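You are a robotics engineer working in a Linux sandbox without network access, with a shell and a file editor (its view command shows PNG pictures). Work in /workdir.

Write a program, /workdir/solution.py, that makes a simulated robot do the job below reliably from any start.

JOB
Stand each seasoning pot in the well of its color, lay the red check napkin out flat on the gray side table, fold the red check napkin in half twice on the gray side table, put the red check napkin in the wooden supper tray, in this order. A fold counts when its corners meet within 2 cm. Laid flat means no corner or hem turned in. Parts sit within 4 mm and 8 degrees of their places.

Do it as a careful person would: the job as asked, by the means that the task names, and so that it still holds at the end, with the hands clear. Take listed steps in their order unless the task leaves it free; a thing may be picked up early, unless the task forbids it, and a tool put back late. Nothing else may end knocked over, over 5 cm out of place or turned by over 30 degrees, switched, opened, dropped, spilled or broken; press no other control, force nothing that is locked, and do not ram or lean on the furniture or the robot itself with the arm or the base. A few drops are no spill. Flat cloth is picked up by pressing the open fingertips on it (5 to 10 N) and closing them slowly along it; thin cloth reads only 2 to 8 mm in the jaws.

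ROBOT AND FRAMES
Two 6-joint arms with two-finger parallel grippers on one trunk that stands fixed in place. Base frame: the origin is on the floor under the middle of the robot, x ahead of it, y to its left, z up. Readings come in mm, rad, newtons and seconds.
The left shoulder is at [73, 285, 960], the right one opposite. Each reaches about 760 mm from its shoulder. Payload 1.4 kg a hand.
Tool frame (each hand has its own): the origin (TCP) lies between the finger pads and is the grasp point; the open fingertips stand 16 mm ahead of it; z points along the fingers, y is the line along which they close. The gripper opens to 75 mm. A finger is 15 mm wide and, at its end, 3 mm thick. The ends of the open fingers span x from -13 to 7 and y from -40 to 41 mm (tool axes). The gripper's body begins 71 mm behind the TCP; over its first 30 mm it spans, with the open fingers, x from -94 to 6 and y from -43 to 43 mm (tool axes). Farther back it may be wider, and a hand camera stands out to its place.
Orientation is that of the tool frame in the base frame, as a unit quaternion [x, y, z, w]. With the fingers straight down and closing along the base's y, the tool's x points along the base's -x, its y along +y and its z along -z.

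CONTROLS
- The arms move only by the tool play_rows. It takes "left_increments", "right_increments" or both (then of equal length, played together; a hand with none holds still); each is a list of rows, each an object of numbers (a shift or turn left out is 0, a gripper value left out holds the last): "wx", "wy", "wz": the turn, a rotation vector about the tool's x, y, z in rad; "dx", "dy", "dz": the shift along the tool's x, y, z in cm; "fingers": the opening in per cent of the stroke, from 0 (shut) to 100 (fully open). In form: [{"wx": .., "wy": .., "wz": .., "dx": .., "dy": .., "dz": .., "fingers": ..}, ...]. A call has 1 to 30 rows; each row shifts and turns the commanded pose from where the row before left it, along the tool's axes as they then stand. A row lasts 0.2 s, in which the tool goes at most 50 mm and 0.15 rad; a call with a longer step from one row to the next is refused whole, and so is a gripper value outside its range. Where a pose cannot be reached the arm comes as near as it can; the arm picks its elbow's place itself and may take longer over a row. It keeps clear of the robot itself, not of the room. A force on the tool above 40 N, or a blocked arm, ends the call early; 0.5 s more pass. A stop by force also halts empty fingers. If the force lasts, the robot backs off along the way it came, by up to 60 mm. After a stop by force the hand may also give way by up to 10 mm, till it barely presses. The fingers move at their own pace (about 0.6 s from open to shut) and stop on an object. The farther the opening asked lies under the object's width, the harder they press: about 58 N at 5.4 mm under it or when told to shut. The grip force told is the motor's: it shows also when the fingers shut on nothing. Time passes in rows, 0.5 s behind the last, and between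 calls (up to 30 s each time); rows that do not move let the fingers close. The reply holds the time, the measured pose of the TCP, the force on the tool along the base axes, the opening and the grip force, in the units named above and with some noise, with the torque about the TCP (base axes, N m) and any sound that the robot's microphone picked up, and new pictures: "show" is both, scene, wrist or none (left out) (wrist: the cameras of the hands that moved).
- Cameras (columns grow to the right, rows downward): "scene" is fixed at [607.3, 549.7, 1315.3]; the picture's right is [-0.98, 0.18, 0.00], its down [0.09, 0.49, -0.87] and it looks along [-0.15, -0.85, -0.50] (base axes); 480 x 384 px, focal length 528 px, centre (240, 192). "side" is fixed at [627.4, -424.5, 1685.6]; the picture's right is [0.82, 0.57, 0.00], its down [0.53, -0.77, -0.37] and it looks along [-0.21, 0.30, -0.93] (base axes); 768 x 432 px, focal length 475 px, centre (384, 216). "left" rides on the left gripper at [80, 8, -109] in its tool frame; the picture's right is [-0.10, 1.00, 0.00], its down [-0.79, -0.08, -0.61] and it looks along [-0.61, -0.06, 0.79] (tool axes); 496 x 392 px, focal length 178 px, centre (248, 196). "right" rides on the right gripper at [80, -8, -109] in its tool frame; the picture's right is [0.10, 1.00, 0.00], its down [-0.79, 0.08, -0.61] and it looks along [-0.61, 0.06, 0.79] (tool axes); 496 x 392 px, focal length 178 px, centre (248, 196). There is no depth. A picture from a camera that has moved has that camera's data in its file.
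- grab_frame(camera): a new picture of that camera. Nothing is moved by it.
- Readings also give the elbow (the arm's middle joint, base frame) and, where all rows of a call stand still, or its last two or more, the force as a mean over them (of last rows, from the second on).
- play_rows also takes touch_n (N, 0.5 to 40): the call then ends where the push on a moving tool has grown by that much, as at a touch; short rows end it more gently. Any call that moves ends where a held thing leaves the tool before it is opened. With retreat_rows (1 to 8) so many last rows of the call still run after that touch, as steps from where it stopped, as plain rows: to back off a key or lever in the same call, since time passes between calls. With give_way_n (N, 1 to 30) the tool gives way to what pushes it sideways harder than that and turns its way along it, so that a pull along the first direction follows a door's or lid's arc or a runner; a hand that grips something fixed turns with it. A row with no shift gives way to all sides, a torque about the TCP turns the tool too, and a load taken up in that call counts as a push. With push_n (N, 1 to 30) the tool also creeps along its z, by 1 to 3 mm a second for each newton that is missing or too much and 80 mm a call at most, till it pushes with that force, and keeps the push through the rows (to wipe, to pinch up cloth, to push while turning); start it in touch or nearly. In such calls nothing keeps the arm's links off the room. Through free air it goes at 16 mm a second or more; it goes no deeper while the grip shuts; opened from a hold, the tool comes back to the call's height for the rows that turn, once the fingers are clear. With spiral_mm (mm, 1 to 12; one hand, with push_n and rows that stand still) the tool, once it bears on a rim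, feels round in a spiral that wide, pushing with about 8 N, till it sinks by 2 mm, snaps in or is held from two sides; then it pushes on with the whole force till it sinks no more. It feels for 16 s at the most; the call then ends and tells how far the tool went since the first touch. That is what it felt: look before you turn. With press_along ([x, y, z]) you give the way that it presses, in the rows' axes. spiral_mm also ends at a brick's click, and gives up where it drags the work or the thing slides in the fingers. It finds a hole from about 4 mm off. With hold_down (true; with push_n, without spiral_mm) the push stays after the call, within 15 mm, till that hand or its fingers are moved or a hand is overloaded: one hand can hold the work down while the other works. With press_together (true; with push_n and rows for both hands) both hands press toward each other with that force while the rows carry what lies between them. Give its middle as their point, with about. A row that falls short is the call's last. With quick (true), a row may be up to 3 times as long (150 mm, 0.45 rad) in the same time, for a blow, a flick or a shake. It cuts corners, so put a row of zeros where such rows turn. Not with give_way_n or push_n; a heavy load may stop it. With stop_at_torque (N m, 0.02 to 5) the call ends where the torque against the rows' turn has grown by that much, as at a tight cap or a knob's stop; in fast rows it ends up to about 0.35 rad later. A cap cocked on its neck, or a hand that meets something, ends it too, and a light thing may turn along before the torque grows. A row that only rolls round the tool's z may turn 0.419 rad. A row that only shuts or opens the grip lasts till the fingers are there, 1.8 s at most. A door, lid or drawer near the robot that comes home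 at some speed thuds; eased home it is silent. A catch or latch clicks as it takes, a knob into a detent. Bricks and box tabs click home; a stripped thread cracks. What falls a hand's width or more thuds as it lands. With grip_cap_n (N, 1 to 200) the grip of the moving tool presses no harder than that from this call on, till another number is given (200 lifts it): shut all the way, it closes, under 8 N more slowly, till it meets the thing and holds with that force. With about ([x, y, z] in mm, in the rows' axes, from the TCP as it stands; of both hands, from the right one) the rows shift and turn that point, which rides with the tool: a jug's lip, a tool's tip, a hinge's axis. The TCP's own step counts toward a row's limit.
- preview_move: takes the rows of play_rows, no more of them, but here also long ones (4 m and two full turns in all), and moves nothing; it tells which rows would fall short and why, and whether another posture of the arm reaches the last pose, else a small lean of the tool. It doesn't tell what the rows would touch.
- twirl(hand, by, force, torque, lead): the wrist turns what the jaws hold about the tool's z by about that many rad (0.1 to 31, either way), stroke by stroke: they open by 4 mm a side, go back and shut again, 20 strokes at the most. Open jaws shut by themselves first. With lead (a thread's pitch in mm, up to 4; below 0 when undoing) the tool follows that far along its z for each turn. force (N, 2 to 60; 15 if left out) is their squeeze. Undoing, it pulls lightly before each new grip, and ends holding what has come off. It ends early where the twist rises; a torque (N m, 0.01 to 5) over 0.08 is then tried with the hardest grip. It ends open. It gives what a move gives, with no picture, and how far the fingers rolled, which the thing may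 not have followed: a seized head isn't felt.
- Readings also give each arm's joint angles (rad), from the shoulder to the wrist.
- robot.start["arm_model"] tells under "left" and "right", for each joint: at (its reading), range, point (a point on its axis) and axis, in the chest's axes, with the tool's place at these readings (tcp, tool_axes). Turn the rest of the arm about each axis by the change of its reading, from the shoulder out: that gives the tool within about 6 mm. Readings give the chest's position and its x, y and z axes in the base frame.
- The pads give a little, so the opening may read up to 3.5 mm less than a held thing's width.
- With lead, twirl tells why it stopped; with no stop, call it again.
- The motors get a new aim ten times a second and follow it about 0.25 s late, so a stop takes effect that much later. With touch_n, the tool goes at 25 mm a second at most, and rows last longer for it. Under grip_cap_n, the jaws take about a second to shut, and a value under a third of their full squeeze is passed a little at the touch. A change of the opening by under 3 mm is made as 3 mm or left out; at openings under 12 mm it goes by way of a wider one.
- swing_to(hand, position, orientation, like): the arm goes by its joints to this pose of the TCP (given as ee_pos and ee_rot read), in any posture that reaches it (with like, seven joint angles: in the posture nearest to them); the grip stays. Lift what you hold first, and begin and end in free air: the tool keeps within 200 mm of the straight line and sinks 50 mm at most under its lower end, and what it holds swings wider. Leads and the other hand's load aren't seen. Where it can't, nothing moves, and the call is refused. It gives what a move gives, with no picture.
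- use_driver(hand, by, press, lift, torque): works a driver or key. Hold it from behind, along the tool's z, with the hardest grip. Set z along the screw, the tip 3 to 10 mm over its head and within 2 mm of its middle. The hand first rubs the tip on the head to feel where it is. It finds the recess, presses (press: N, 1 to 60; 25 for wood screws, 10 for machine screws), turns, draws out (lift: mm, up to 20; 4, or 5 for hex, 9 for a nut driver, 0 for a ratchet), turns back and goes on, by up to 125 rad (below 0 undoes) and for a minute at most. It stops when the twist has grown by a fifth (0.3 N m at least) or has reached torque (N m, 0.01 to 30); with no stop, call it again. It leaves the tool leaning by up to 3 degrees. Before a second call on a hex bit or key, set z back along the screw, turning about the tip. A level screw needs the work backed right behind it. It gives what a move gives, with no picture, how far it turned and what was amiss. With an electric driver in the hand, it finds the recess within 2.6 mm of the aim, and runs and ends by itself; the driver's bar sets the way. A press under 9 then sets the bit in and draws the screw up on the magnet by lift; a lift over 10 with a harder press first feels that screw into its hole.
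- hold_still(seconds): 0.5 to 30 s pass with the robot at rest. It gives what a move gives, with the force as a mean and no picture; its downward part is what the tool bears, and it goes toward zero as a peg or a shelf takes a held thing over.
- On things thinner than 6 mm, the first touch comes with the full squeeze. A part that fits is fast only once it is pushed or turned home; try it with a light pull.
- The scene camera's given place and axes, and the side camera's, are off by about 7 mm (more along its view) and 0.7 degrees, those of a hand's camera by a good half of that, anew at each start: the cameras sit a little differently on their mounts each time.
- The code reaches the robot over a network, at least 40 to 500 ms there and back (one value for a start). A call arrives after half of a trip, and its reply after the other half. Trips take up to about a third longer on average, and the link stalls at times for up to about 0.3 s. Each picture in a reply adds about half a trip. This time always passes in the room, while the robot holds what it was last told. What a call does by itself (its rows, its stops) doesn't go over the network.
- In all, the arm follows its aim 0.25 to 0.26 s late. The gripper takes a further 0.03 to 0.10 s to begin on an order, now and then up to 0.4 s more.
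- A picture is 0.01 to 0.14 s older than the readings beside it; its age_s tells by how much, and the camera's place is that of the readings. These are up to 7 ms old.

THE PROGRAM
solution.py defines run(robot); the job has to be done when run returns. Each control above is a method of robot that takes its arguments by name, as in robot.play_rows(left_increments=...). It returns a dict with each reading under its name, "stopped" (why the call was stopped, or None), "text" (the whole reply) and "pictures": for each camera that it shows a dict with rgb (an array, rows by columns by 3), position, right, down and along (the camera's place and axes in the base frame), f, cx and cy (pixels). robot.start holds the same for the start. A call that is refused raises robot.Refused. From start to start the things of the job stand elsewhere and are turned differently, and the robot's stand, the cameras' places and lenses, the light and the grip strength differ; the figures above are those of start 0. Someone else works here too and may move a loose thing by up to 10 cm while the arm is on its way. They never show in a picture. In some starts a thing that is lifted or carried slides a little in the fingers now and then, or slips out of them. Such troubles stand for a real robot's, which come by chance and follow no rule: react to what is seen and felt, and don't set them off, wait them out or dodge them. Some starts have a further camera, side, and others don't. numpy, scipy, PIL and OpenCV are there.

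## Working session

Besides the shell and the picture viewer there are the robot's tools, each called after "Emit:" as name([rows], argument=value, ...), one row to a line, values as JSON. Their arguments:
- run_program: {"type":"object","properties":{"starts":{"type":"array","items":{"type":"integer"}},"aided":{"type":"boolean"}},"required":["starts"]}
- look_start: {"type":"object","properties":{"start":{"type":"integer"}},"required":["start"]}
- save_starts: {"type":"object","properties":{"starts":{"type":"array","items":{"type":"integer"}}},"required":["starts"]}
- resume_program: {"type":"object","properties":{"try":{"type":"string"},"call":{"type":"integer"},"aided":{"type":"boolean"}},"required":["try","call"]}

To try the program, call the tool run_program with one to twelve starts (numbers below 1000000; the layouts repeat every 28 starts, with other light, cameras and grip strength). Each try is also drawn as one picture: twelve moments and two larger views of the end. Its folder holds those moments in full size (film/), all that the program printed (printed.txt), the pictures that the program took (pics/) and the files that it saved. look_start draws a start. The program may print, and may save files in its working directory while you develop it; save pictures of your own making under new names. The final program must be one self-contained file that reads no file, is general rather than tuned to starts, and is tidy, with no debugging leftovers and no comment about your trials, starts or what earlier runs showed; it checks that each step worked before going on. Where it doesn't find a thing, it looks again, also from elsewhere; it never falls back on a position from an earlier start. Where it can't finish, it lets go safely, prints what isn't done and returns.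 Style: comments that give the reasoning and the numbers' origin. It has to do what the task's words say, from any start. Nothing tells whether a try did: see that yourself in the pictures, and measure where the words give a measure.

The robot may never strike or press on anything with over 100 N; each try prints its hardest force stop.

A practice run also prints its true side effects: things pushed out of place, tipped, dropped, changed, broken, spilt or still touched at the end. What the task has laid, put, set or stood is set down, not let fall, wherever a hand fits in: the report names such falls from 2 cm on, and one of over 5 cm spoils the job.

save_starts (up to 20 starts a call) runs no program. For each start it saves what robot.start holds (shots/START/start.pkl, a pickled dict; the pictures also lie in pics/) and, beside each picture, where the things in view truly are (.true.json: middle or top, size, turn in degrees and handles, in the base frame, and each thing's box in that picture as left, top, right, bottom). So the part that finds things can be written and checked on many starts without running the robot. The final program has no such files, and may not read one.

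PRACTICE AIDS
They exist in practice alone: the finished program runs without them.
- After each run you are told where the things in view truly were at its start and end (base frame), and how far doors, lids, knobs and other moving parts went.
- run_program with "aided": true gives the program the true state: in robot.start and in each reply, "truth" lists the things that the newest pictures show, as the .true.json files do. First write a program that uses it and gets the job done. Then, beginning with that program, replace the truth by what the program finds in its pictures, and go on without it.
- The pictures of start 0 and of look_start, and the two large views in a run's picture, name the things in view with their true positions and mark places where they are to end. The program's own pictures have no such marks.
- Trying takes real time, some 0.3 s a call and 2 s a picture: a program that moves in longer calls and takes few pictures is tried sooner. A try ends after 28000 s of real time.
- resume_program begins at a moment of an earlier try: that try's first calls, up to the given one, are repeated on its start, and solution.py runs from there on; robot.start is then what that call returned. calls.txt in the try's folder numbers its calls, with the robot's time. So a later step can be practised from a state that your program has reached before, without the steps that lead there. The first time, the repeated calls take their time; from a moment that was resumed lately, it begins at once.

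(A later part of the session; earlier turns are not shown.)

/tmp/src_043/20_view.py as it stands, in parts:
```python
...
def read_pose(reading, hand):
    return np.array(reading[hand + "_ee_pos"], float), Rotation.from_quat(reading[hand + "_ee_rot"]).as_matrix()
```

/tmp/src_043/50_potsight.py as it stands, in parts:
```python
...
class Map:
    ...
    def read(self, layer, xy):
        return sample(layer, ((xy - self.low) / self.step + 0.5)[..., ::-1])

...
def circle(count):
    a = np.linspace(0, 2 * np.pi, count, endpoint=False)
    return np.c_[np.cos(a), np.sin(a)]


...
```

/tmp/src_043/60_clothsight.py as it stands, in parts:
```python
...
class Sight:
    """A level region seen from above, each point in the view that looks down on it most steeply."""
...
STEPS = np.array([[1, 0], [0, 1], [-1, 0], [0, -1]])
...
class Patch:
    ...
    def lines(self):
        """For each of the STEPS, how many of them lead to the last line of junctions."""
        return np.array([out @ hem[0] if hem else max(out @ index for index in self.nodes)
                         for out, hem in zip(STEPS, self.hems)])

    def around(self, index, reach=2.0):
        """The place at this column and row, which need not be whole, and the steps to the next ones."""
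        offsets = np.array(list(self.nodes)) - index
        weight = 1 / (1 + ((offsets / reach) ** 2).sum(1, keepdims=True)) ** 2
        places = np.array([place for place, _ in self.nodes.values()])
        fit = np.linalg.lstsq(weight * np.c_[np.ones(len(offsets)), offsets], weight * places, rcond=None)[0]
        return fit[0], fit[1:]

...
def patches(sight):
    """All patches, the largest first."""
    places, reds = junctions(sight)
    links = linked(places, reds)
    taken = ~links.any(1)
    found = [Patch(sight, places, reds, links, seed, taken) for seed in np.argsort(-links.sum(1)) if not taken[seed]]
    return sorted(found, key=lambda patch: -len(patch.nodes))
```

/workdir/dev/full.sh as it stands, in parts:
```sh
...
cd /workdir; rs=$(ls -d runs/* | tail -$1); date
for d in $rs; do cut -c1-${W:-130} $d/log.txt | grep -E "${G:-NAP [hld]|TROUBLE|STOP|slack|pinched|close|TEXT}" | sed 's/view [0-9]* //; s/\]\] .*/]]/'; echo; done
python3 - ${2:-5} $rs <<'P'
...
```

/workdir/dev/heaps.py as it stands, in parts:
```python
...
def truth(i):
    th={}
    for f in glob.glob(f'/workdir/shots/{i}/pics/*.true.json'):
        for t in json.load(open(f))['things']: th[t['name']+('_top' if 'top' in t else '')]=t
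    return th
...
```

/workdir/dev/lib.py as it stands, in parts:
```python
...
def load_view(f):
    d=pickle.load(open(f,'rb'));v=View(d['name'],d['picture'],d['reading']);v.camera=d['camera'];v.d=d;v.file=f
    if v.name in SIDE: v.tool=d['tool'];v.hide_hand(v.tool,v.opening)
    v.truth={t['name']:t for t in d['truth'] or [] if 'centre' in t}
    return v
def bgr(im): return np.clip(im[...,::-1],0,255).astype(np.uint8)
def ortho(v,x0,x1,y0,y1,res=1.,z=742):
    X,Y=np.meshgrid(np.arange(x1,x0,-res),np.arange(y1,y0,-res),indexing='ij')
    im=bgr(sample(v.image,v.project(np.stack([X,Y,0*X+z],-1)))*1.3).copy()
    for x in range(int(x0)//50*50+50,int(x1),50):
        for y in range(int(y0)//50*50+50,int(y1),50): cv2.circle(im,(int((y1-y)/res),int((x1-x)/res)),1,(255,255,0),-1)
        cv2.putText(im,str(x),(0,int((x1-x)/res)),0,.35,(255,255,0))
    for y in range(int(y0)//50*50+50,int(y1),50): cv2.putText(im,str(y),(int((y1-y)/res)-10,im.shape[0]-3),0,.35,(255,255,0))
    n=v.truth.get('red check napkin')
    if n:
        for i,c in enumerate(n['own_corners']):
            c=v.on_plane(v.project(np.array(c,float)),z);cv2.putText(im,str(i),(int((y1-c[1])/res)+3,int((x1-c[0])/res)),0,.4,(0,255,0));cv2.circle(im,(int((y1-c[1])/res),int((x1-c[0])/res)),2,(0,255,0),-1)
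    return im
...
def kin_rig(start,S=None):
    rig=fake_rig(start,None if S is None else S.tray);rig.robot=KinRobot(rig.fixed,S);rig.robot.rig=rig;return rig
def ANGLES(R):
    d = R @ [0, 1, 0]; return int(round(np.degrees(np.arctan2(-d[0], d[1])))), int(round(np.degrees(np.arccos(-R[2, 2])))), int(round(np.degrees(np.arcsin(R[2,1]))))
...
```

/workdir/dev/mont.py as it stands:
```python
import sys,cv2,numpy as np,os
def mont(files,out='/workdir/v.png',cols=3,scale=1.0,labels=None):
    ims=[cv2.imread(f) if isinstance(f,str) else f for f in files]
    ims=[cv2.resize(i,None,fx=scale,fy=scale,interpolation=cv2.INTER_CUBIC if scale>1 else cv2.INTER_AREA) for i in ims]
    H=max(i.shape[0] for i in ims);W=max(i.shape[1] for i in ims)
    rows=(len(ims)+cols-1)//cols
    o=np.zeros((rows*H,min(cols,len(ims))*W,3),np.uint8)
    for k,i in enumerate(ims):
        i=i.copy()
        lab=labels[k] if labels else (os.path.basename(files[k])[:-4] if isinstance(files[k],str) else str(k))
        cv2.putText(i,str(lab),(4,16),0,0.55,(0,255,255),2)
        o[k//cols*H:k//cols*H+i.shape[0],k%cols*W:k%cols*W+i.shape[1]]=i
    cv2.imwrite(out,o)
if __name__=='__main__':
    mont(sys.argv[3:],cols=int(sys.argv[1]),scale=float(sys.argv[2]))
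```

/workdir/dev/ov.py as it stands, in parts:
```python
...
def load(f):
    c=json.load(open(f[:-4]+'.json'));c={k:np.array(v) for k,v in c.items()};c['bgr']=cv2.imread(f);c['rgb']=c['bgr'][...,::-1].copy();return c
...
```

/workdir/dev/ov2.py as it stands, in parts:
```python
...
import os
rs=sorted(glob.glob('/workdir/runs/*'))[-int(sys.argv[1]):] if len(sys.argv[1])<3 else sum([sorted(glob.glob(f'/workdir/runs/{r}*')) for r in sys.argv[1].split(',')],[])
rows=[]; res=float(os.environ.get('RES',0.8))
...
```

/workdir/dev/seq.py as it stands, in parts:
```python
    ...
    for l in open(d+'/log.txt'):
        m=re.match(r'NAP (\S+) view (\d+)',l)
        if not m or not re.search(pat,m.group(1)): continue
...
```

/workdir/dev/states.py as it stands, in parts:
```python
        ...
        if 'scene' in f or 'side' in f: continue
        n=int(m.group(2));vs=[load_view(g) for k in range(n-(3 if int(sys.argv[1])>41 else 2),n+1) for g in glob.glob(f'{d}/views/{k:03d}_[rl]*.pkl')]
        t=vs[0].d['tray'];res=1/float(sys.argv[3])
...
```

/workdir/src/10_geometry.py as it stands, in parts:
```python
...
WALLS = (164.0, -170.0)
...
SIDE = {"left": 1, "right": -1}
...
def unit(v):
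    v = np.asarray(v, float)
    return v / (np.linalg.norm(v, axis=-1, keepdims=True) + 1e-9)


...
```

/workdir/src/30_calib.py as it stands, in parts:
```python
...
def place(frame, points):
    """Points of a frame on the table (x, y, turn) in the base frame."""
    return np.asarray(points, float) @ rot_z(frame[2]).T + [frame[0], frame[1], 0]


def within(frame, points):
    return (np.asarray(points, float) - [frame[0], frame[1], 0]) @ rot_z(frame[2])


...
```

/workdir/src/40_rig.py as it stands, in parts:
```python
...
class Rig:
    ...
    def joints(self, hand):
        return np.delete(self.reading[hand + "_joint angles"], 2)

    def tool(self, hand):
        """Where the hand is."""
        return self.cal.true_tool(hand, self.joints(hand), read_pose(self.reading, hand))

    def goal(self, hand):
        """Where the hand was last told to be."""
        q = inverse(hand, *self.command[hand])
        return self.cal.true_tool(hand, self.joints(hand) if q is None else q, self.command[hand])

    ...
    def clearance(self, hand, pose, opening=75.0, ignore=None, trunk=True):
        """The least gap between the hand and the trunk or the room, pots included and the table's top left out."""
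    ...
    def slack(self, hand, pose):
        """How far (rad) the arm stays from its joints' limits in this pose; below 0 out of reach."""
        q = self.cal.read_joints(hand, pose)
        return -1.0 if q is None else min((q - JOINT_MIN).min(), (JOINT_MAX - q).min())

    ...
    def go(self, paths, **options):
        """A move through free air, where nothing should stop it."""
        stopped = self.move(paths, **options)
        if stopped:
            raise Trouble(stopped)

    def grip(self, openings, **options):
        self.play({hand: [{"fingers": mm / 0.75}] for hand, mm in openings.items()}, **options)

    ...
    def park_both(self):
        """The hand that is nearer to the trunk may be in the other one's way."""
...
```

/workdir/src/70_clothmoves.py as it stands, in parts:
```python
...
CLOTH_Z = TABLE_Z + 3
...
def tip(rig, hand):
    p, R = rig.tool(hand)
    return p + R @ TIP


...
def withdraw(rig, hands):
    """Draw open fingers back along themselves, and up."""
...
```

```bash
cd /workdir; cat src/50_potsight.py src/55_pots.py
```

```text
# --------------------------------------------------------------- seeing pots
COLOURS = ("green", "red", "black", "white")   # of the wells, from the tray's right to its left
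# A cap is a dome of this radius and rise, with seven holes in its top. Places of pots are
# those of the dome's base, CAP_HEIGHT above the foot.
CAP_RADIUS, CAP_RISE, CAP_HEIGHT, HOLE_RING = 15.5, 6.5, 50.5, 4.8


class Map:
    """A picture laid out on a level plane: brightness and chroma (as logs) on a grid in x and y."""

    def __init__(self, view, low, high, z, step):
        self.low, self.step, self.view, self.z = np.array(low[:2], float), step, view, z
        self.xy = np.stack(np.meshgrid(np.arange(low[0], high[0], step), np.arange(low[1], high[1], step),
                                       indexing="ij"), -1)
        uv = view.project(np.concatenate([self.xy, np.full(self.xy.shape[:2] + (1,), z)], -1))
        self.rgb = sample(view.image, uv)
        self.seen = (sample(view.free, uv) > 0.99).astype(np.float32)
        gray = np.median(view.image[view.free > 0].mean(1))
        self.features = np.dstack([np.log(np.maximum(self.rgb.mean(2), 1) / gray), *chroma(self.rgb)])

    def read(self, layer, xy):
        return sample(layer, ((xy - self.low) / self.step + 0.5)[..., ::-1])

    def mean(self, layer, radius):
        n = 2 * int(radius / self.step) + 1
        disc = cv2.getStructuringElement(cv2.MORPH_ELLIPSE, (n, n)).astype(np.float32)
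        return cv2.filter2D(layer, -1, disc / disc.sum())

    def lean(self, xy):
        """How far the line of sight to these points goes sideways for each mm that it rises."""
        return (self.view.camera[0][:2] - xy) / (self.view.camera[0][2] - self.z)

    def open_sides(self, xy, out):
        """Which directions from a cap at xy show the background; the others show the pot's body."""
        lean = self.lean(xy)
        return (lean @ out.T < 0.08 + 0.25 * np.linalg.norm(lean, axis=-1, keepdims=True)).astype(np.float32)

    def dome(self, xy, out):
        """The points, counted from xy, where the outline of a cap there has these normals."""
        lean = self.lean(xy)[..., None, :] * CAP_RISE
        along = (lean * out).sum(-1, keepdims=True)
        return (CAP_RADIUS ** 2 * out + along * lean) / np.hypot(CAP_RADIUS, along)


def circle(count):
    a = np.linspace(0, 2 * np.pi, count, endpoint=False)
    return np.c_[np.cos(a), np.sin(a)]


def stands_out(colour, inside, outside):
    """How far features differ from others in the way that a pot of this colour does."""
    d = inside - outside
    return np.hypot(d[..., 1], d[..., 2]) + {"white": 1.5, "black": -1.0}.get(colour, 0) * d[..., 0]


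def pot_coloured(colour, features):
    """The caps measure u = -0.6 (green), 1.0 (red) and 0 (the others); the black one is 0.7
    darker than the table, the white one 0.6 brighter, but no brighter than that in the shade."""
    bright, u, v = np.moveaxis(features, -1, 0)
    if colour == "green":
        return ramp(u, -0.15, -0.3)
    if colour == "red":
        return ramp(u, 0.5, 0.7) * ramp(v, 0.4, 0.25)
    return ramp(abs(u), 0.16, 0.1) * (ramp(bright, -0.4, -0.2) if colour == "white" else ramp(bright, -0.15, -0.35))


def cap_scores(plane, colour):
    """For each point of a map at cap height: how much it looks like the middle of such a cap
    (0 to 1), and whether that could be told."""
    # The napkin has checks in two of the colours, but none is as large as a cap.
    pure = ramp(plane.mean(pot_coloured(colour, plane.features), 14), 0.5, 0.75 if colour == "black" else 0.85)
    if colour == "black":
        # A shadow may be as dark, but it has neither holes nor a gleam.
        bright = cv2.GaussianBlur(plane.features[..., 0], (0, 0), 0.8 / plane.step)
        speckle = plane.mean((bright - cv2.GaussianBlur(bright, (0, 0), 3 / plane.step)) ** 2, 9)
        pure *= ramp(speckle, 0.02 ** 2, 0.055 ** 2)
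    inside, around = plane.mean(plane.features, 11), plane.mean(plane.features, 3)
    out = circle(16)
    rim = plane.xy[:, :, None] + plane.dome(plane.xy, out) + 6 * out
    weight = plane.open_sides(plane.xy, out) * (plane.read(plane.mean(plane.seen, 3), rim) > 0.9)
    contrast = ramp(stands_out(colour, inside[:, :, None], plane.read(around, rim)), 0.1, 0.35)
    told = (plane.mean(plane.seen, 11) > 0.9) & (weight.sum(2) >= 5)
    return pure * ((contrast * weight).sum(2) / (weight.sum(2) + 1e-6)) ** 2 * told, told


def fit_holes(view, colour, guess):
    """The middle of a black or white cap near `guess` by its seven holes, or None."""
    plane = Map(view, guess - 28, guess + 28, guess[2] + CAP_RISE, 0.5)

    def dots(layer):
        return cv2.GaussianBlur(layer, (0, 0), 1.0) - cv2.GaussianBlur(layer, (0, 0), 3.5)

    grid = np.stack(np.mgrid[-7.5:7.6:0.5, -7.5:7.6:0.5], -1)[:, :, None]
    picture = dots(plane.features[..., 0] * (1 if colour == "black" else -1))
    disc = (np.linalg.norm(grid[:, :, 0], axis=2) < 7.6).astype(np.float32)
    score = 0
    for turn in range(6):
        holes = np.vstack([[0, 0], HOLE_RING * circle(36)[turn::6]])
        pattern = dots(np.exp(-0.5 * ((grid - holes) ** 2).sum(3)).sum(2).astype(np.float32))
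        score = np.maximum(score, np.nan_to_num(cv2.matchTemplate(picture, pattern, cv2.TM_CCOEFF_NORMED, mask=disc)))
    if score.max() < 0.68:   # holes correlate by 0.8 or more, grain and edges by 0.6 at most
        return None
    return at(plane.xy[15:-15, 15:-15][score > 0.9 * score.max()].mean(0), guess[2])


def fit_outline(view, colour, guess):
    """The middle of the cap near `guess` by the side of its outline that stands free, or None."""
    plane = Map(view, guess - 55, guess + 55, guess[2], 1.0)
    score = cap_scores(plane, colour)[0] * (np.linalg.norm(plane.xy - guess[:2], axis=2) < 20)
    if score.max() < 0.45:
        return None
    centre = plane.xy[score > 0.9 * score.max()].mean(0)
    out, radii = circle(48), np.arange(-7, 7.1, 0.5)
    for _ in range(4):
        rim = plane.dome(centre, out)
        rays = centre + rim + radii[:, None, None] * out
        line = plane.read(cv2.GaussianBlur(plane.features, (0, 0), 0.8), rays.swapaxes(0, 1))
        step = stands_out(colour, line[:, :-4], line[:, 4:])
        step = np.maximum(step - 0.5 * step.max(1, keepdims=True), 0) * (step.max(1, keepdims=True) > 0.08)
        use = (plane.open_sides(centre, out) > 0) & (plane.read(plane.seen, rays[:-6]).min(0) > 0.9) & step.any(1)
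        if use.sum() < 12:
            return None
        miss = (step @ radii[2:-2])[use] / step[use].sum(1)
        shift = np.zeros(2)
        for _ in range(5):
            w = 1 / (1 + (miss - out[use] @ shift) ** 2)
            shift = np.linalg.solve(out[use].T @ (out[use] * w[:, None]) + 0.1 * np.eye(2), out[use].T @ (w * miss))
        centre = centre + shift
    return at(centre, guess[2]) if w.mean() > 0.5 else None


def steepness(view, point):
    return unit(view.camera[0] - point)[2]


def fit_cap(view, colour, guess):
    """Gray outlines get lost among shadows, but there the holes show well, unless seen very flatly."""
    by_holes = colour in ("black", "white") and steepness(view, guess) > 0.6
    return (fit_holes if by_holes else fit_outline)(view, colour, guess)


def find_pots(views, tray, colours):
    """Where pots stand on the table: the views have to show a cap at the same place,
    and a close fit in one of them has to bear it out."""
    corners = place(tray, [[-260, WALLS[1], 0], [WALLS[0], 495, 0]])
    planes = [Map(view, corners[0], corners[1], TABLE_Z + CAP_HEIGHT, 2.0) for view in views]
    xy = planes[0].xy
    on_table = (abs((xy - tray[:2]) @ rot_z(tray[2])[:2, :2]) > TRAY_HALF + 8).any(2)
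    found = {}
    for colour in colours:
        scores, told = np.array([cap_scores(plane, colour) for plane in planes]).swapaxes(0, 1)
        near = np.array([cv2.dilate(s, np.ones((5, 5))) for s in scores]) * told
        score = (scores + near).sum(0) / (2 * told.sum(0) + 2) * on_table
        for _ in range(8):
            i = np.unravel_index(score.argmax(), score.shape)
            if score[i] < 0.3:
                break
            guess = at(xy[i], planes[0].z)
            fits = [fit_cap(view, colour, guess) for view, sees in zip(views, told)
                    if sees[i] and steepness(view, guess) > 0.6]
            if any(fit is not None for fit in fits):
                found[colour] = np.median([fit for fit in fits if fit is not None], axis=0)
                break
            score[np.linalg.norm(xy - xy[i], axis=2) < 20] = 0
    return found


# -------------------------------------------------------------- seating pots
POT_HAND = "right"   # the tray and all places where pots stand are within its reach
GRIP_DEPTH = 6.0     # of the TCP under the cap's dome: the fingertips stay above the tray's rim
CARRY_Z = 817.0      # of a carried pot's foot: over the other pots (802) and the heaped napkin


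def well_top(rig, colour):
    """Where the cap of a seated pot is."""
    return place(rig.cal.tray, at(WELLS[COLOURS.index(colour)], TRAY_FLOOR_Z + CAP_HEIGHT))


def survey_pots(rig, colours, height):
    """Look over the whole free table for these pots."""
    spots = ((-200, -50, -15), (-190, 90, 0), (-180, 230, 15), (-150, 370, 35), (-30, 340, 30), (-40, 210, 15))
    poses = [rig.vantage(POT_HAND, place(rig.room, [x, y, TABLE_Z + CAP_HEIGHT]), height, heading, 5)
             for x, y, heading in spots]
    rig.grip({POT_HAND: 75})
    views = [rig.look_from(POT_HAND, pose) for pose in poses[::-1] if pose]
    for colour in colours:
        rig.pots.pop(colour, None)
    rig.pots.update(find_pots(views, rig.cal.tray, colours))


def plan_pot(rig, colour):
    """How to hold a pot: a merit and the hand's orientations at the pot and at its well. Both have
    the same lean, so that the pot stays upright. Upright fingers are the most exact, but beside
    the wall only a hand that leans towards it has room. None if there is no room at all."""
    plans = []
    for lean in range(0, 49, 8):
        ends = []
        for top, opening, enough in ((rig.pots[colour], 52, 18), (well_top(rig, colour), 44, 9)):
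            options = [(-99, 0)]
            for heading in range(-120, 121, 15):
                poses = [(top + (z - GRIP_DEPTH) * UP, aim(heading, lean)) for z in (0, 25, 77)]
                if min(rig.slack(POT_HAND, pose) for pose in poses[::2]) > 0.1:
                    gap = min(rig.clearance(POT_HAND, pose, opening, colour) for pose in poses)
                    options.append((min(gap, enough) - abs(heading) / 90, heading))
            ends.append(max(options))
        if min(ends)[0] > 2:
            plans.append((ends[0][0] + ends[1][0] - lean / 16, aim(ends[0][1], lean), aim(ends[1][1], lean)))
    return max(plans, key=lambda plan: plan[0], default=None)


def holds_pot(rig):
    return 28 < rig.opening(POT_HAND) < 38   # a pot reads 33


def pick_pot(rig, colour, R):
    """Take the pot by its cap and lift it. Returns where its foot is in the tool frame, or None."""
    top = rig.pots[colour]
    rig.travel(POT_HAND, (top + (77 - GRIP_DEPTH) * UP, R), opening=52)
    # Look from close by: that is more exact, and the pot may have been moved meanwhile.
    fits = []
    for height in (71, 45):
        rig.go({POT_HAND: [(top + height * UP, R)]})
        fits.append(fit_cap(rig.look(POT_HAND), colour, top))
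        top = top if fits[-1] is None else fits[-1]
    if all(fit is None for fit in fits):
        rig.rise([POT_HAND], 40)
        return None
    rig.pots[colour] = top
    rig.go({POT_HAND: [(top + 30 * UP, R)]})
    rig.settle(POT_HAND, (top + 30 * UP, R), 1.5)
    if not rig.move({POT_HAND: [(rig.goal(POT_HAND)[0] - (30 + GRIP_DEPTH) * UP, R)]}, step=12):
        rig.grip({POT_HAND: 0}, grip_cap_n=35)
    if not holds_pot(rig):
        rig.grip({POT_HAND: 52})
        rig.rise([POT_HAND], 77, step=20)
        return None
    p, R = rig.tool(POT_HAND)
    foot = R.T @ (at(top, TABLE_Z) - p) * [1, 0, 1]   # the closing fingers have centred it
    del rig.pots[colour]
    rig.move({POT_HAND: [(rig.goal(POT_HAND)[0] + (CARRY_Z - TABLE_Z) * UP, R)]}, step=15)
    return foot


def look_at_tray(rig, hand):
    """Fit the tray in a new picture of this hand. It is light and may have slid, and leaving
    it some freedom also takes up what the hand strays in just this posture."""
    view = rig.look(hand)
    if holds_pot(rig):
        view.hide(view.tool[0] + np.array([[x, y, z] for x in (-22, 22) for y in (-22, 22) for z in (-50, 15)]))
    rig.cal.loosen_tray(3)
    if not rig.cal.see_tray(view):
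        LOG('   tray not fitted', getattr(view, 'stats', None))
        rig.cal.loosen_tray(20)
        rig.cal.see_tray(view, rough=True)
    return view


def let_pot_go(rig):
    """Open just enough to clear the neighbours, and rise."""
    rig.grip({POT_HAND: 44})
    rig.rise([POT_HAND], 75, step=15)


def put_pot(rig, colour, R, foot, origin):
    """Carry the held pot to its well and seat it. If it won't go in, stand it where it was."""
    def pose(z):
        return at(well_top(rig, colour), z) - R @ foot, R

    def foot_z():
        p, R = rig.tool(POT_HAND)
        return (p + R @ foot)[2]

    def sink(mm):
        rig.move({POT_HAND: [(rig.goal(POT_HAND)[0] - mm * UP, R)]}, step=5)
        LOG('   foot', round(foot_z(), 1), rig.reading['right_ft_force'])

    try:
        rig.travel(POT_HAND, pose(CARRY_Z), step=25)
    except Trouble:
        if not holds_pot(rig):
            return False
        raise
    for feel_round in (False, True):
        look_at_tray(rig, POT_HAND)
        if not holds_pot(rig) or rig.move({POT_HAND: [pose(RING_Z + 7)]}, step=12):
            break
        rig.settle(POT_HAND, pose(RING_Z + 7))
        DEBUG_HOVER(rig, colour, pose(RING_Z + 7), foot)
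        # The arm gives by about 1 mm for each newton, so a pot that meets the ring bears lightly.
        sink(15)
        if foot_z() < RING_Z - 2.5:
            sink(foot_z() - TRAY_FLOOR_Z)
        elif feel_round:
            rig.press(POT_HAND, [{}] * 6, 6, spiral_mm=7)
        if holds_pot(rig) and foot_z() < RING_Z - 7:   # the well is 17 deep
            let_pot_go(rig)
            return True
        rig.rise([POT_HAND], CARRY_Z - foot_z(), step=15)
    if holds_pot(rig):
        rig.travel(POT_HAND, (origin[0] + (CARRY_Z - TABLE_Z) * UP, origin[1]), step=25)
        rig.move({POT_HAND: [(origin[0] + 20 * UP, origin[1])]}, step=12)
        rig.press(POT_HAND, [{}] * 12, 4)
        let_pot_go(rig)
    return False


def unseated_pots(rig):
    """The colours whose cap does not show over its well, seen from two sides if need be."""
    missing = list(COLOURS)
    for heading in (0, -25):
        pose = rig.vantage(POT_HAND, place(rig.cal.tray, [WELLS[0, 0], 0, 800]), 910, heading, 0)
        if missing and pose:
            rig.travel(POT_HAND, pose, opening=75)
            view = look_at_tray(rig, POT_HAND)
            fits = {colour: fit_cap(view, colour, well_top(rig, colour)) for colour in missing}
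            LOG('check', {c: None if f is None else (f - well_top(rig, c))[:2].round(1).tolist() for c, f in fits.items()})
            missing = [colour for colour, fit in fits.items()
                       if fit is None or np.linalg.norm(fit - well_top(rig, colour)) > 5]
    return missing


def seat_pots(rig):
    todo, lost = list(COLOURS), True
    for attempt in range(12):
        if not todo:
            todo = unseated_pots(rig)
            if not todo:
                return
            lost = True
        if lost:
            survey_pots(rig, todo, 930 - 20 * (attempt % 3))
            LOG('survey', {c: p[:2].round().tolist() for c, p in rig.pots.items() if c in todo})
        plans = [(plan_pot(rig, colour), colour) for colour in todo if colour in rig.pots]
        # The pot with most room goes first, which makes room for the others.
        plans = sorted((plan for plan in plans if plan[0]), key=lambda plan: -plan[0][0])
        lost = True
        if plans:
            (_, R_pot, R_well), colour = plans[0]
            rig.handled = colour
            LOG('plan', colour, [ANGLES(R) for R in (R_pot, R_well)])
            foot = pick_pot(rig, colour, R_pot)
            origin = (rig.goal(POT_HAND)[0] - (CARRY_Z - TABLE_Z) * UP, R_pot)
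            if foot is not None and put_pot(rig, colour, R_well, foot, origin):
                todo.remove(colour)
                rig.pots[colour], lost = well_top(rig, colour), False
            LOG('done', colour, foot is not None, not lost, rig.reading['t'])
    raise Trouble("not seated: the " + ", ".join(todo) + " pot")
```

```bash
cd /workdir; cat > dev/sights.py <<'E'
# sights(runs, pattern): yields (tag, Sight, truth, tray) of logged surveys
from lib import *
import os
def surveys(runs, pat='.', cond=lambda n: True):
    for d in sum([sorted(glob.glob(f'/workdir/runs/{r}*')) for r in runs], []):
        if not os.path.exists(d + '/log.txt'): continue
        for l in open(d + '/log.txt'):
            m = re.match(r'NAP (\S+) view (\d+)', l)
            if not m or not re.search(pat, m.group(1)): continue
            n = int(m.group(2)); fs = [g for k in range(n - 3, n + 1) for g in glob.glob(f'{d}/views/{k:03d}_[rl]*.pkl')]
            if len(fs) < 4 or 'left' not in fs[0] or any('left' in f for f in fs[1:]): continue
            last = load_view(fs[-1]); nn = last.truth.get('red check napkin')
            if not nn or not cond(nn): continue
            vs = [load_view(f) for f in fs[:-1]] + [last]; t = last.d['tray']
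            S = Sight(vs, place(t, [-290, 100, 0]), place(t, [WALLS[0], 520, 0]), CLOTH_Z - 1); S.tray = t; S.views = vs
            yield os.path.basename(d).replace('_start', '_') + ' ' + m.group(1), S, nn
E
cat > dev/t50.py <<'E'
from sights import *
import time
ims=[];lab=[];t0=time.time()
for tag,S,nn in surveys(['07'],'.',lambda n:(n.get('lies_open') or 0)>0.9):
    p=S.patches[0];L=p.lines();c=np.array(nn['own_corners'],float)
    cs=[(i,j) for i in (L[0],-L[2]) for j in (L[1],-L[3])]
    print(tag,nn['lies_open'],np.linalg.norm(c-np.roll(c,1,0),axis=1).round().astype(int),len(p.nodes),L[:2]+L[2:],[len(h) for h in p.hems],[(k in p.nodes)+sum(k in h for h in p.hems) for k in cs],round(S.area))
    im=bgr(S.rgb*200/np.percentile(S.rgb[...,2],97)).copy();im=cv2.resize(im,None,fx=1.5,fy=1.5)
    for k,(q,_) in p.nodes.items():
        u=((q-S.plane.low)/1.5*1.5).astype(int);cv2.circle(im,(int(u[1]),int(u[0])),2,(0,255,0) if any(k in h for h in p.hems) else (255,0,0),-1)
    ims.append(im[::-1,::-1].copy());lab.append(tag)
print(time.time()-t0);mont(ims[:16],cols=4,labels=lab)
E
cd dev; python3 t50.py
```

```text
076_101 op3 0.94 [275 292 292 253] 349 [18 18] [16, 7, 19, 19] [0, 3, 3, 3] 80656
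076_101 op4 0.97 [290 259 292 288] 352 [18 18] [15, 14, 18, 19] [0, 3, 0, 3] 83360
076_103 op3 0.94 [276 274 291 277] 348 [18 18] [18, 18, 13, 16] [0, 3, 3, 3] 77175
076_103 op4 0.92 [282 281 258 281] 346 [18 18] [11, 17, 19, 19] [0, 3, 3, 3] 74480
076_103 op5 0.91 [283 284 258 282] 348 [18 18] [9, 13, 18, 19] [0, 3, 3, 3] 74601
076_103 op6 0.92 [285 284 260 282] 345 [18 18] [11, 17, 19, 10] [0, 0, 3, 3] 74990
076_106 op3 0.96 [296 288 287 287] 357 [18 18] [16, 19, 19, 16] [3, 0, 3, 3] 80458
076_107 op5 0.96 [287 286 290 279] 356 [18 18] [19, 19, 17, 16] [3, 3, 3, 0] 81776
076_107 op6 0.97 [285 286 287 289] 355 [18 18] [19, 17, 16, 19] [3, 3, 0, 3] 84760
076_108 op3 0.96 [294 282 282 290] 361 [18 18] [19, 19, 16, 19] [3, 3, 3, 3] 79940
077_106 begin 0.96 [296 288 287 287] 357 [18 18] [16, 19, 19, 16] [3, 0, 3, 3] 80764
078_108 begin 0.96 [294 282 282 290] 360 [18 18] [19, 18, 19, 16] [3, 3, 3, 2] 80541
20.701162576675415
```

View /workdir/v.png

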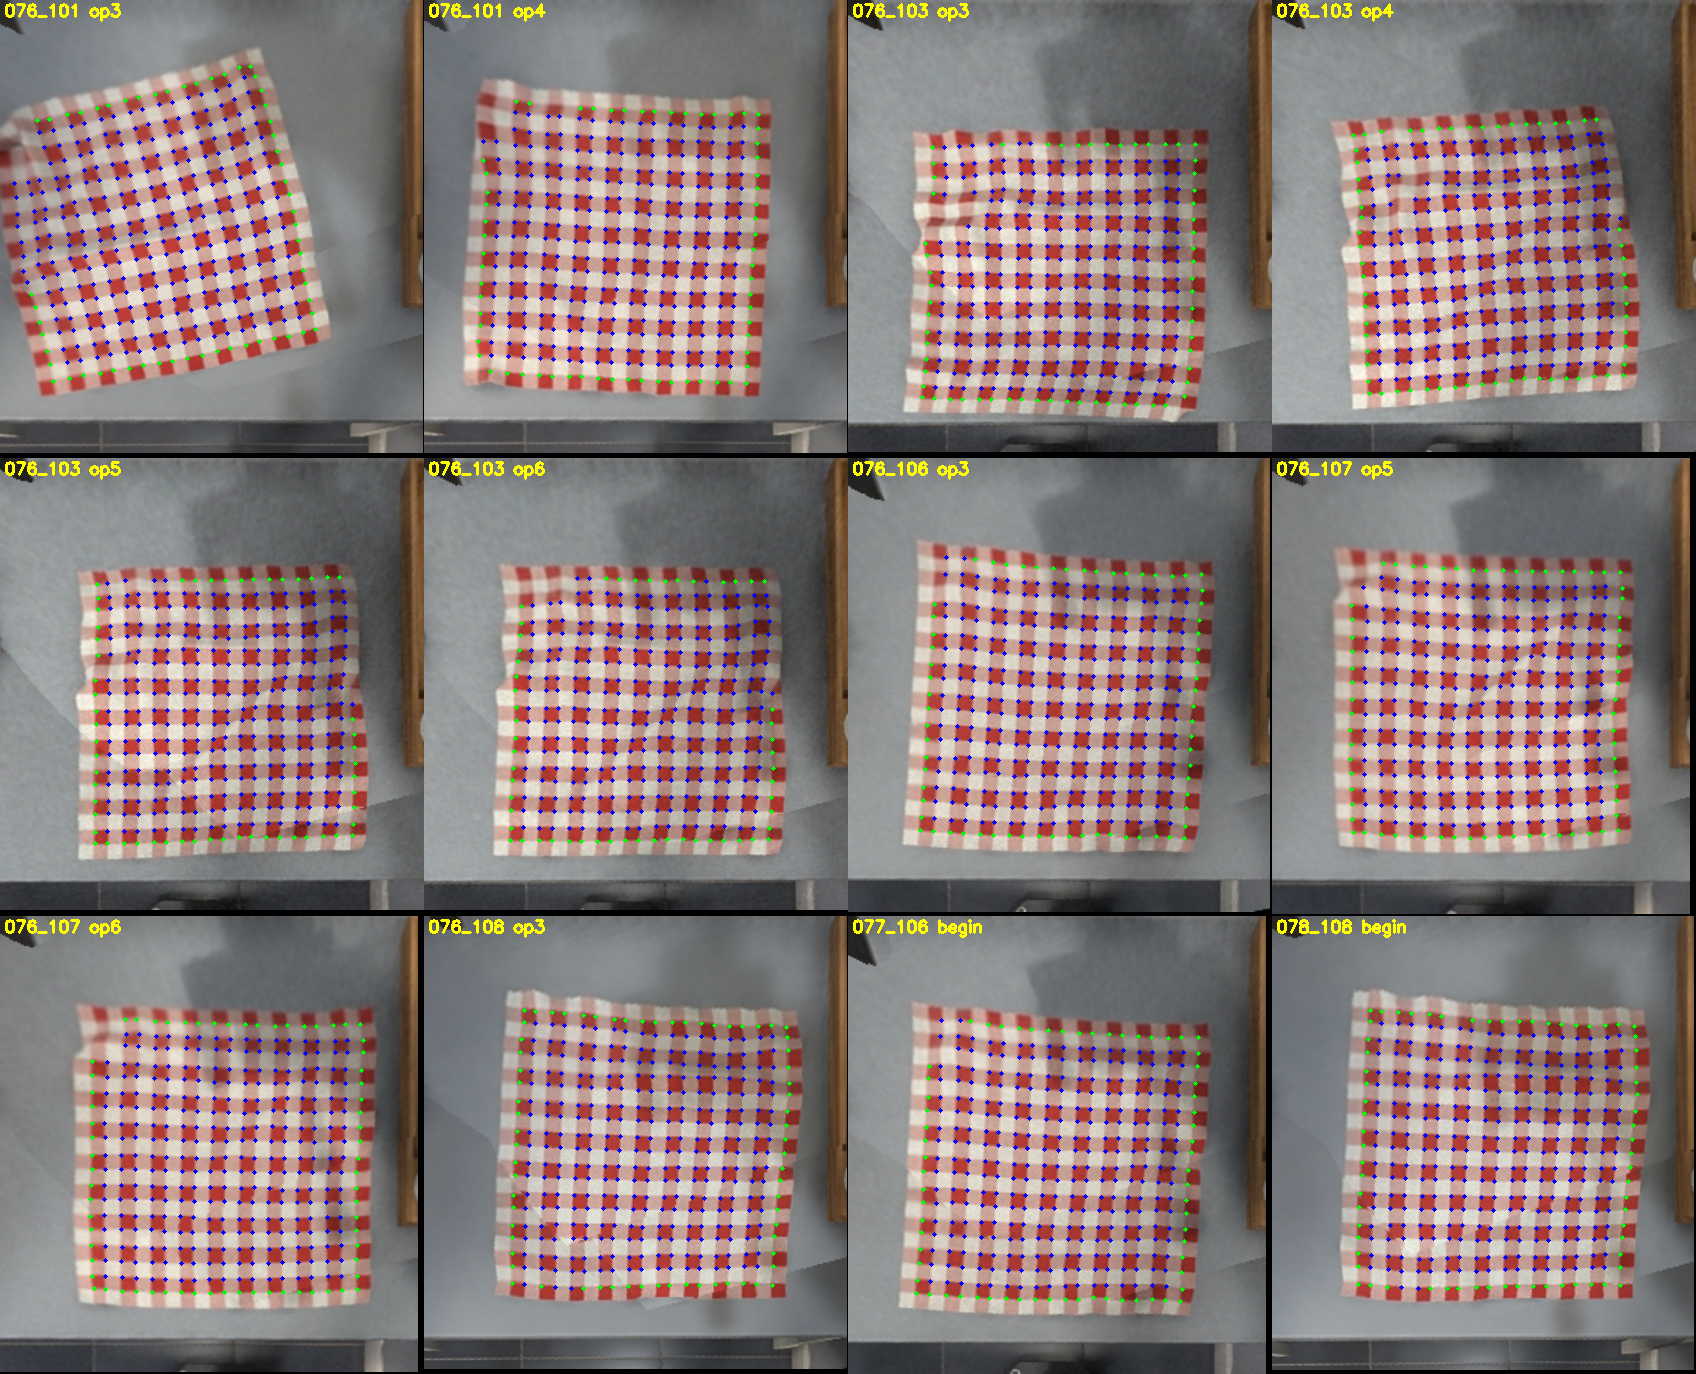

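```bash
cd /workdir/dev; cat > t51.py <<'E'
from sights import *
import os
def border(S):
    p=S.patches[0];L=p.lines()
    out=[]
    for k,step in enumerate(STEPS):
        side=STEPS[(k+1)%4]
        for s in np.arange(-L[(k+3)%4]-0.5,L[(k+1)%4]+1):
            index=(L[k]+0.55)*step+s*side
            a,b=[np.log(np.maximum(S.read(cv2.blur(S.rgb,(3,3)),p.around(i)[0]),1)) for i in (index,index-2.05*step)]
            out.append(np.linalg.norm(a-b)/np.sqrt(3))
    return np.array(out).reshape(4,-1)
f='/workdir/cache/flats.pkl'
if not os.path.exists(f):
    D=[]
    for tag,S,nn in surveys(['04','05','06','07'],'.',lambda n:(n.get('lies_open') or 0)>0.88):
        S.views=None;S.parts=[];S.plane.view=None;D.append((tag,S,nn))
    pickle.dump(D,open(f,'wb'))
for tag,S,nn in pickle.load(open(f,'rb')):
    p=S.patches[0];L=p.lines();c=np.array(nn['own_corners'],float)
    if tuple(L[:2]+L[2:])!=(18,18): print(tag,nn['lies_open'],'span',L[:2]+L[2:]);continue
    b=border(S)
    cs=np.array([p.around((i,j))[0] for i,j in ((L[0]+1,L[1]+1),(L[0]+1,-L[3]-1),(-L[2]-1,-L[3]-1),(-L[2]-1,L[1]+1))])
    print(tag,nn['lies_open'],np.linalg.norm(c-np.roll(c,1,0),axis=1).round().astype(int),len(p.nodes),np.sort(b.ravel())[::-1][:6],np.linalg.norm(cs-np.roll(cs,1,0),axis=1).round())
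E
python3 t51.py
```

```text
042_1 op4 0.98 [288 277 270 293] 361 [0.56 0.54 0.31 0.28 0.26 0.24] [300. 293. 303. 303.]
042_14 op2 0.97 [291 283 264 290] 357 [0.64 0.38 0.31 0.28 0.28 0.25] [295. 290. 296. 293.]
042_22 op3 0.92 [287 290 221 282] 344 [1.03 0.95 0.94 0.37 0.33 0.33] [292. 298. 302. 296.]
042_22 op4 0.93 [294 292 217 281] 346 [0.98 0.91 0.82 0.37 0.33 0.29] [302. 302. 297. 297.]
042_22 op5 0.96 [294 290 254 289] 347 [0.82 0.69 0.31 0.29 0.27 0.26] [304. 296. 298. 308.]
042_24 op3 0.96 [294 287 287 279] 370 [0.75 0.61 0.3  0.28 0.24 0.24] [291. 298. 314. 306.]
042_25 op2 0.97 [296 290 291 280] 358 [0.56 0.55 0.19 0.15 0.15 0.14] [302. 291. 302. 291.]
043_25 op2 0.95 [268 288 295 290] 351 [0.85 0.33 0.3  0.28 0.28 0.23] [298. 291. 297. 296.]
044_25 flat 0.97 [296 290 291 280] 358 [0.56 0.55 0.16 0.14 0.14 0.13] [303. 291. 301. 290.]
045_14 flat 0.97 [291 283 264 290] 356 [0.62 0.31 0.31 0.28 0.28 0.26] [292. 296. 292. 297.]
046_14 flat 0.97 [291 283 264 290] 356 [0.64 0.34 0.28 0.27 0.27 0.26] [297. 292. 296. 292.]
049_14 flat 0.97 [291 283 264 290] 356 [0.57 0.32 0.3  0.27 0.26 0.25] [292. 296. 292. 297.]
057_25 flat 0.97 [296 290 291 280] 357 [0.48 0.44 0.19 0.17 0.17 0.15] [290. 301. 289. 302.]
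058_25 flat 0.97 [296 290 291 280] 358 [0.62 0.59 0.19 0.18 0.15 0.15] [303. 291. 301. 290.]
065_25 flat 0.97 [296 290 291 280] 358 [0.61 0.54 0.19 0.17 0.16 0.15] [303. 291. 301. 290.]
066_25 flat 0.97 [296 290 291 280] 358 [0.63 0.56 0.16 0.16 0.16 0.15] [303. 290. 302. 290.]
076_101 op3 0.94 [275 292 292 253] 349 [4.86 4.75 4.64 4.21 0.65 0.28] [288. 290. 301. 297.]
076_101 op4 0.97 [290 259 292 288] 352 [0.54 0.46 0.36 0.28 0.27 0.24] [302. 304. 299. 300.]
076_103 op3 0.94 [276 274 291 277] 348 [0.4  0.39 0.3  0.29 0.26 0.24] [295. 286. 278. 293.]
076_103 op4 0.92 [282 281 258 281] 346 [0.86 0.77 0.74 0.6  0.37 0.35] [285. 285. 282. 286.]
076_103 op5 0.91 [283 284 258 282] 348 [0.84 0.83 0.67 0.64 0.55 0.55] [284. 286. 285. 287.]
076_103 op6 0.92 [285 284 260 282] 345 [0.81 0.81 0.63 0.61 0.48 0.41] [292. 284. 286. 286.]
076_104 op2 0.89 span [15 18]
076_104 op4 0.89 [227 289 252 161] 328 [0.86 0.8  0.75 0.72 0.61 0.47] [297. 301. 290. 293.]
076_106 op3 0.96 [296 288 287 287] 357 [0.42 0.39 0.28 0.23 0.22 0.19] [293. 303. 302. 294.]
076_107 op5 0.96 [287 286 290 279] 356 [0.4  0.24 0.24 0.24 0.22 0.2 ] [285. 293. 303. 300.]
076_107 op6 0.97 [285 286 287 289] 355 [0.27 0.25 0.23 0.21 0.2  0.2 ] [294. 294. 292. 299.]
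076_108 op3 0.96 [294 282 282 290] 361 [0.23 0.21 0.21 0.17 0.16 0.14] [303. 289. 287. 288.]
077_106 begin 0.96 [296 288 287 287] 357 [0.37 0.3  0.28 0.23 0.19 0.19] [293. 304. 303. 294.]
078_108 begin 0.96 [294 282 282 290] 360 [0.28 0.23 0.22 0.22 0.21 0.2 ] [291. 287. 290. 303.]
```

```bash
cd /workdir/dev; cat > t52.py <<'E'
from sights import *
ims=[];lab=[]
for tag,S,nn in pickle.load(open('/workdir/cache/flats.pkl','rb')):
    if tag not in ('042_1 op4','042_14 op2','042_24 op3','042_25 op2','076_101 op4','076_103 op3','076_106 op3','076_107 op5'): continue
    p=S.patches[0];L=p.lines();c=np.array(nn['own_corners'],float)
    for i,j in ((L[0]+1,L[1]+1),(L[0]+1,-L[3]-1),(-L[2]-1,-L[3]-1),(-L[2]-1,L[1]+1)):
        q=p.around((i,j))[0];m=p.around((i-1.5*np.sign(i-(L[0]-9)),j-1.5*np.sign(j-(L[1]-9))))[0]
        g=m+np.stack(np.mgrid[50:-50:-.5,50:-50:-.5],-1);im=bgr(S.read(S.rgb,g)*200/np.percentile(S.rgb[...,2],97)).copy()
        def px(q): return int((m[1]+50-q[1])*2),int((m[0]+50-q[0])*2)
        cv2.circle(im,px(q),2,(255,0,0),-1)
        for t in c: cv2.circle(im,px(t[:2]+[3,0]),2,(0,255,0),-1)
        ims.append(im);lab.append(tag)
mont(ims,cols=8,labels=lab)
E
python3 t52.py
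```

```text
(no output)
```

View /workdir/v.png

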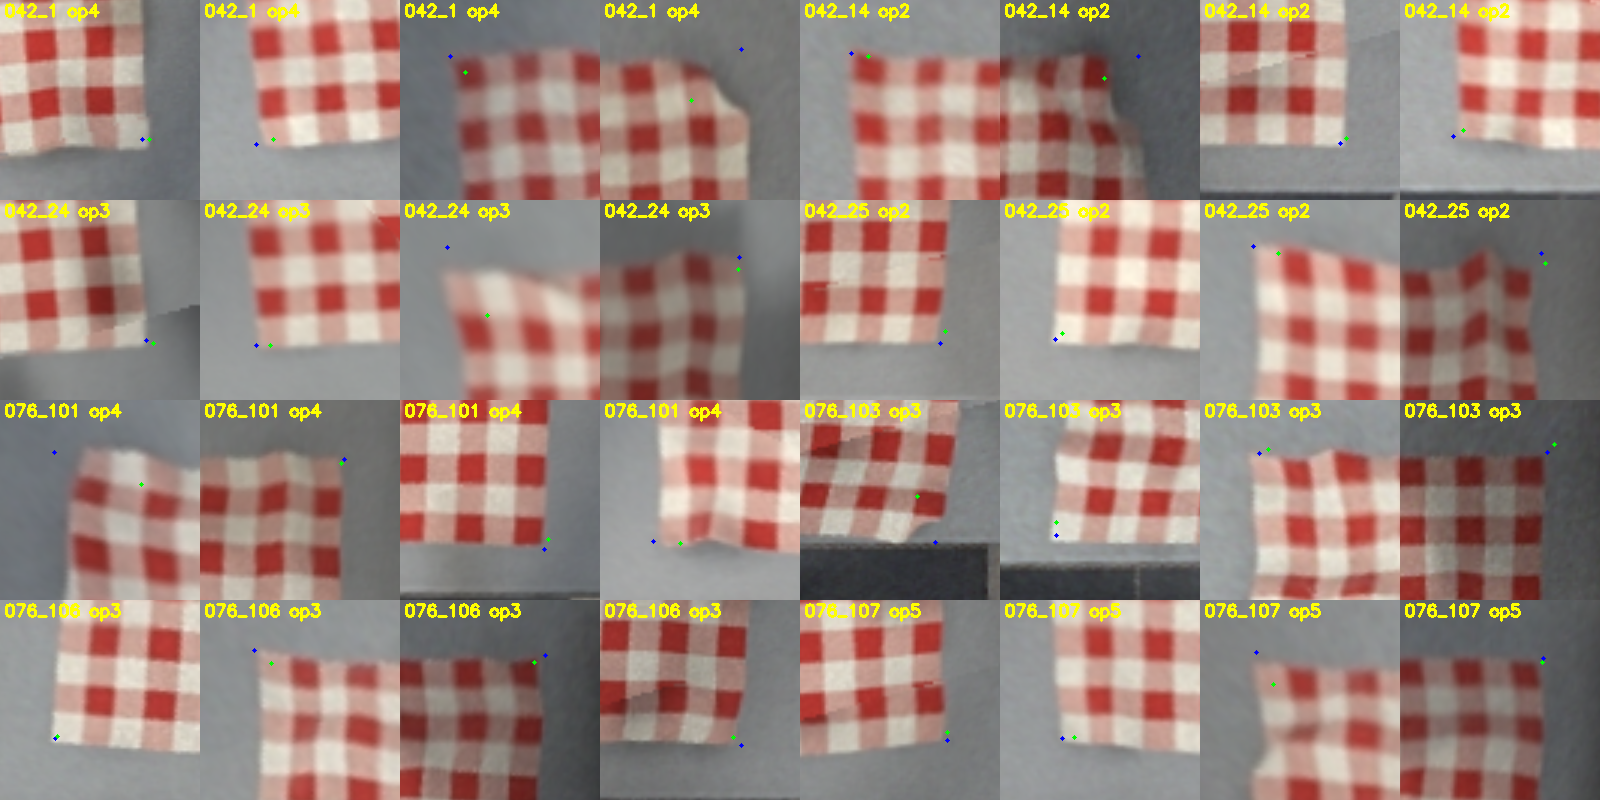

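```bash
cd /workdir/dev; cat > t51.py <<'E'
from sights import *
import os
def border(S,o):
    p=S.patches[0];L=p.lines();log=np.log(np.maximum(cv2.blur(S.rgb,(2,2)),1))
    out=[]
    for k,step in enumerate(STEPS):
        side=STEPS[(k+1)%4]
        for s in np.linspace(-L[(k+3)%4]-o,L[(k+1)%4]+o,20):
            q,st=p.around((L[k]+o)*step+s*side)
            out.append(np.linalg.norm(S.read(log,q)-S.read(log,q+18*unit(step@st)))/np.sqrt(3))
    return np.array(out).reshape(4,-1)
for tag,S,nn in pickle.load(open('/workdir/cache/flats.pkl','rb')):
    p=S.patches[0];L=p.lines();c=np.array(nn['own_corners'],float)
    if tuple(L[:2]+L[2:])!=(18,18): continue
    print(tag,nn['lies_open'],np.linalg.norm(c-np.roll(c,1,0),axis=1).round().astype(int),len(p.nodes),*[np.sort(border(S,o).ravel())[:3] for o in (.5,.6,.7)])
E
python3 t51.py
```

```text
042_1 op4 0.98 [288 277 270 293] 361 [0.05 0.08 0.1 ] [0.06 0.07 0.15] [0.04 0.06 0.08]
042_14 op2 0.97 [291 283 264 290] 357 [0.05 0.11 0.12] [0.03 0.07 0.12] [0.05 0.06 0.09]
042_22 op3 0.92 [287 290 221 282] 344 [0.01 0.01 0.01] [0.01 0.01 0.01] [0.   0.   0.01]
042_22 op4 0.93 [294 292 217 281] 346 [0.   0.01 0.01] [0.01 0.01 0.01] [0.01 0.01 0.01]
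042_22 op5 0.96 [294 290 254 289] 347 [0.01 0.01 0.01] [0.   0.01 0.01] [0.   0.01 0.02]
042_24 op3 0.96 [294 287 287 279] 370 [0.04 0.04 0.12] [0.02 0.02 0.07] [0.01 0.01 0.02]
042_25 op2 0.97 [296 290 291 280] 358 [0.14 0.16 0.16] [0.05 0.07 0.14] [0.02 0.02 0.13]
043_25 op2 0.95 [268 288 295 290] 351 [0.02 0.04 0.09] [0.01 0.02 0.05] [0.01 0.02 0.07]
044_25 flat 0.97 [296 290 291 280] 358 [0.15 0.15 0.15] [0.05 0.06 0.14] [0.01 0.01 0.11]
045_14 flat 0.97 [291 283 264 290] 356 [0.03 0.03 0.14] [0.01 0.02 0.12] [0.02 0.03 0.09]
046_14 flat 0.97 [291 283 264 290] 356 [0.03 0.07 0.13] [0.02 0.04 0.08] [0.02 0.03 0.09]
049_14 flat 0.97 [291 283 264 290] 356 [0.03 0.04 0.08] [0.04 0.05 0.07] [0.04 0.05 0.06]
057_25 flat 0.97 [296 290 291 280] 357 [0.14 0.15 0.16] [0.11 0.13 0.14] [0.04 0.04 0.14]
058_25 flat 0.97 [296 290 291 280] 358 [0.12 0.13 0.14] [0.04 0.04 0.14] [0.01 0.01 0.13]
065_25 flat 0.97 [296 290 291 280] 358 [0.13 0.14 0.15] [0.04 0.05 0.14] [0.01 0.01 0.12]
066_25 flat 0.97 [296 290 291 280] 358 [0.14 0.14 0.15] [0.05 0.05 0.14] [0.01 0.02 0.13]
076_101 op3 0.94 [275 292 292 253] 349 [0. 0. 0.] [0. 0. 0.] [0. 0. 0.]
076_101 op4 0.97 [290 259 292 288] 352 [0.05 0.06 0.12] [0.03 0.05 0.06] [0.02 0.04 0.05]
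076_103 op3 0.94 [276 274 291 277] 348 [0.07 0.07 0.14] [0.05 0.06 0.13] [0.05 0.06 0.1 ]
076_103 op4 0.92 [282 281 258 281] 346 [0.03 0.03 0.04] [0.02 0.02 0.05] [0.01 0.01 0.01]
076_103 op5 0.91 [283 284 258 282] 348 [0.01 0.02 0.04] [0.03 0.03 0.04] [0.02 0.02 0.03]
076_103 op6 0.92 [285 284 260 282] 345 [0.01 0.04 0.05] [0.02 0.02 0.07] [0.02 0.02 0.08]
076_104 op4 0.89 [227 289 252 161] 328 [0.01 0.01 0.01] [0.01 0.01 0.01] [0. 0. 0.]
076_106 op3 0.96 [296 288 287 287] 357 [0.14 0.14 0.14] [0.11 0.11 0.14] [0.06 0.07 0.13]
076_107 op5 0.96 [287 286 290 279] 356 [0.15 0.15 0.17] [0.15 0.15 0.17] [0.11 0.12 0.14]
076_107 op6 0.97 [285 286 287 289] 355 [0.14 0.14 0.15] [0.14 0.14 0.15] [0.14 0.14 0.15]
076_108 op3 0.96 [294 282 282 290] 361 [0.14 0.15 0.15] [0.12 0.14 0.14] [0.1  0.1  0.12]
077_106 begin 0.96 [296 288 287 287] 357 [0.13 0.14 0.16] [0.1  0.1  0.14] [0.06 0.07 0.13]
078_108 begin 0.96 [294 282 282 290] 360 [0.14 0.14 0.14] [0.12 0.13 0.13] [0.1  0.1  0.11]
```

```bash
cd /workdir/dev; cat > t53.py <<'E'
from lib import *
d=pickle.load(open('/workdir/runs/076_start109/views/055_scene.pkl','rb'))
rig=kin_rig(109); rig.robot.r.update(d['reading']); rig.reading=rig.robot.r
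rig.command={h:read_pose(rig.reading,h) for h in SIDE}
print(rig.room,[(within(rig.room,tip(rig,h)),ANGLES(rig.tool(h)[1]),rig.joints(h)) for h in SIDE])
for h in SIDE: p,R=rig.goal(h); rig.go({h:[(p+SIDE[h]*np.array([0,62,0]),R)]})
withdraw(rig,SIDE)
print([(within(rig.room,tip(rig,h)),rig.joints(h),rig.slack(h,rig.goal(h)),rig.clearance(h,rig.goal(h),14)) for h in SIDE])
rig.grip({h:75 for h in SIDE})
print([rig.clearance(h,rig.goal(h),75) for h in SIDE])
rig.park_both()
E
python3 t53.py
```

```text
[ 583.5  -482.67    0.  ] [(array([ 33.85, 397.  , 749.57]), (26, 46, -24), array([0.66, 1.33, 0.69, 0.39, 1.98, 1.11])), (array([ 31.21, 230.44, 744.9 ]), (0, 28, 0), array([0.1 , 1.06, 1.14, 0.47, 1.64, 0.07]))]
[(array([ 16.03, 458.98, 820.27]), array([0.59, 0.93, 1.21, 0.26, 1.94, 1.05]), np.float64(0.7550655619375672), np.float64(30.604978790696862)), (array([ 19.53, 168.28, 818.04]), array([-0.02,  0.88,  1.16,  0.61,  1.58, -0.03]), np.float64(0.7138157892028716), np.float64(75.87186202710643))]
[np.float64(18.430804474459023), np.float64(75.87186202710643)]
```

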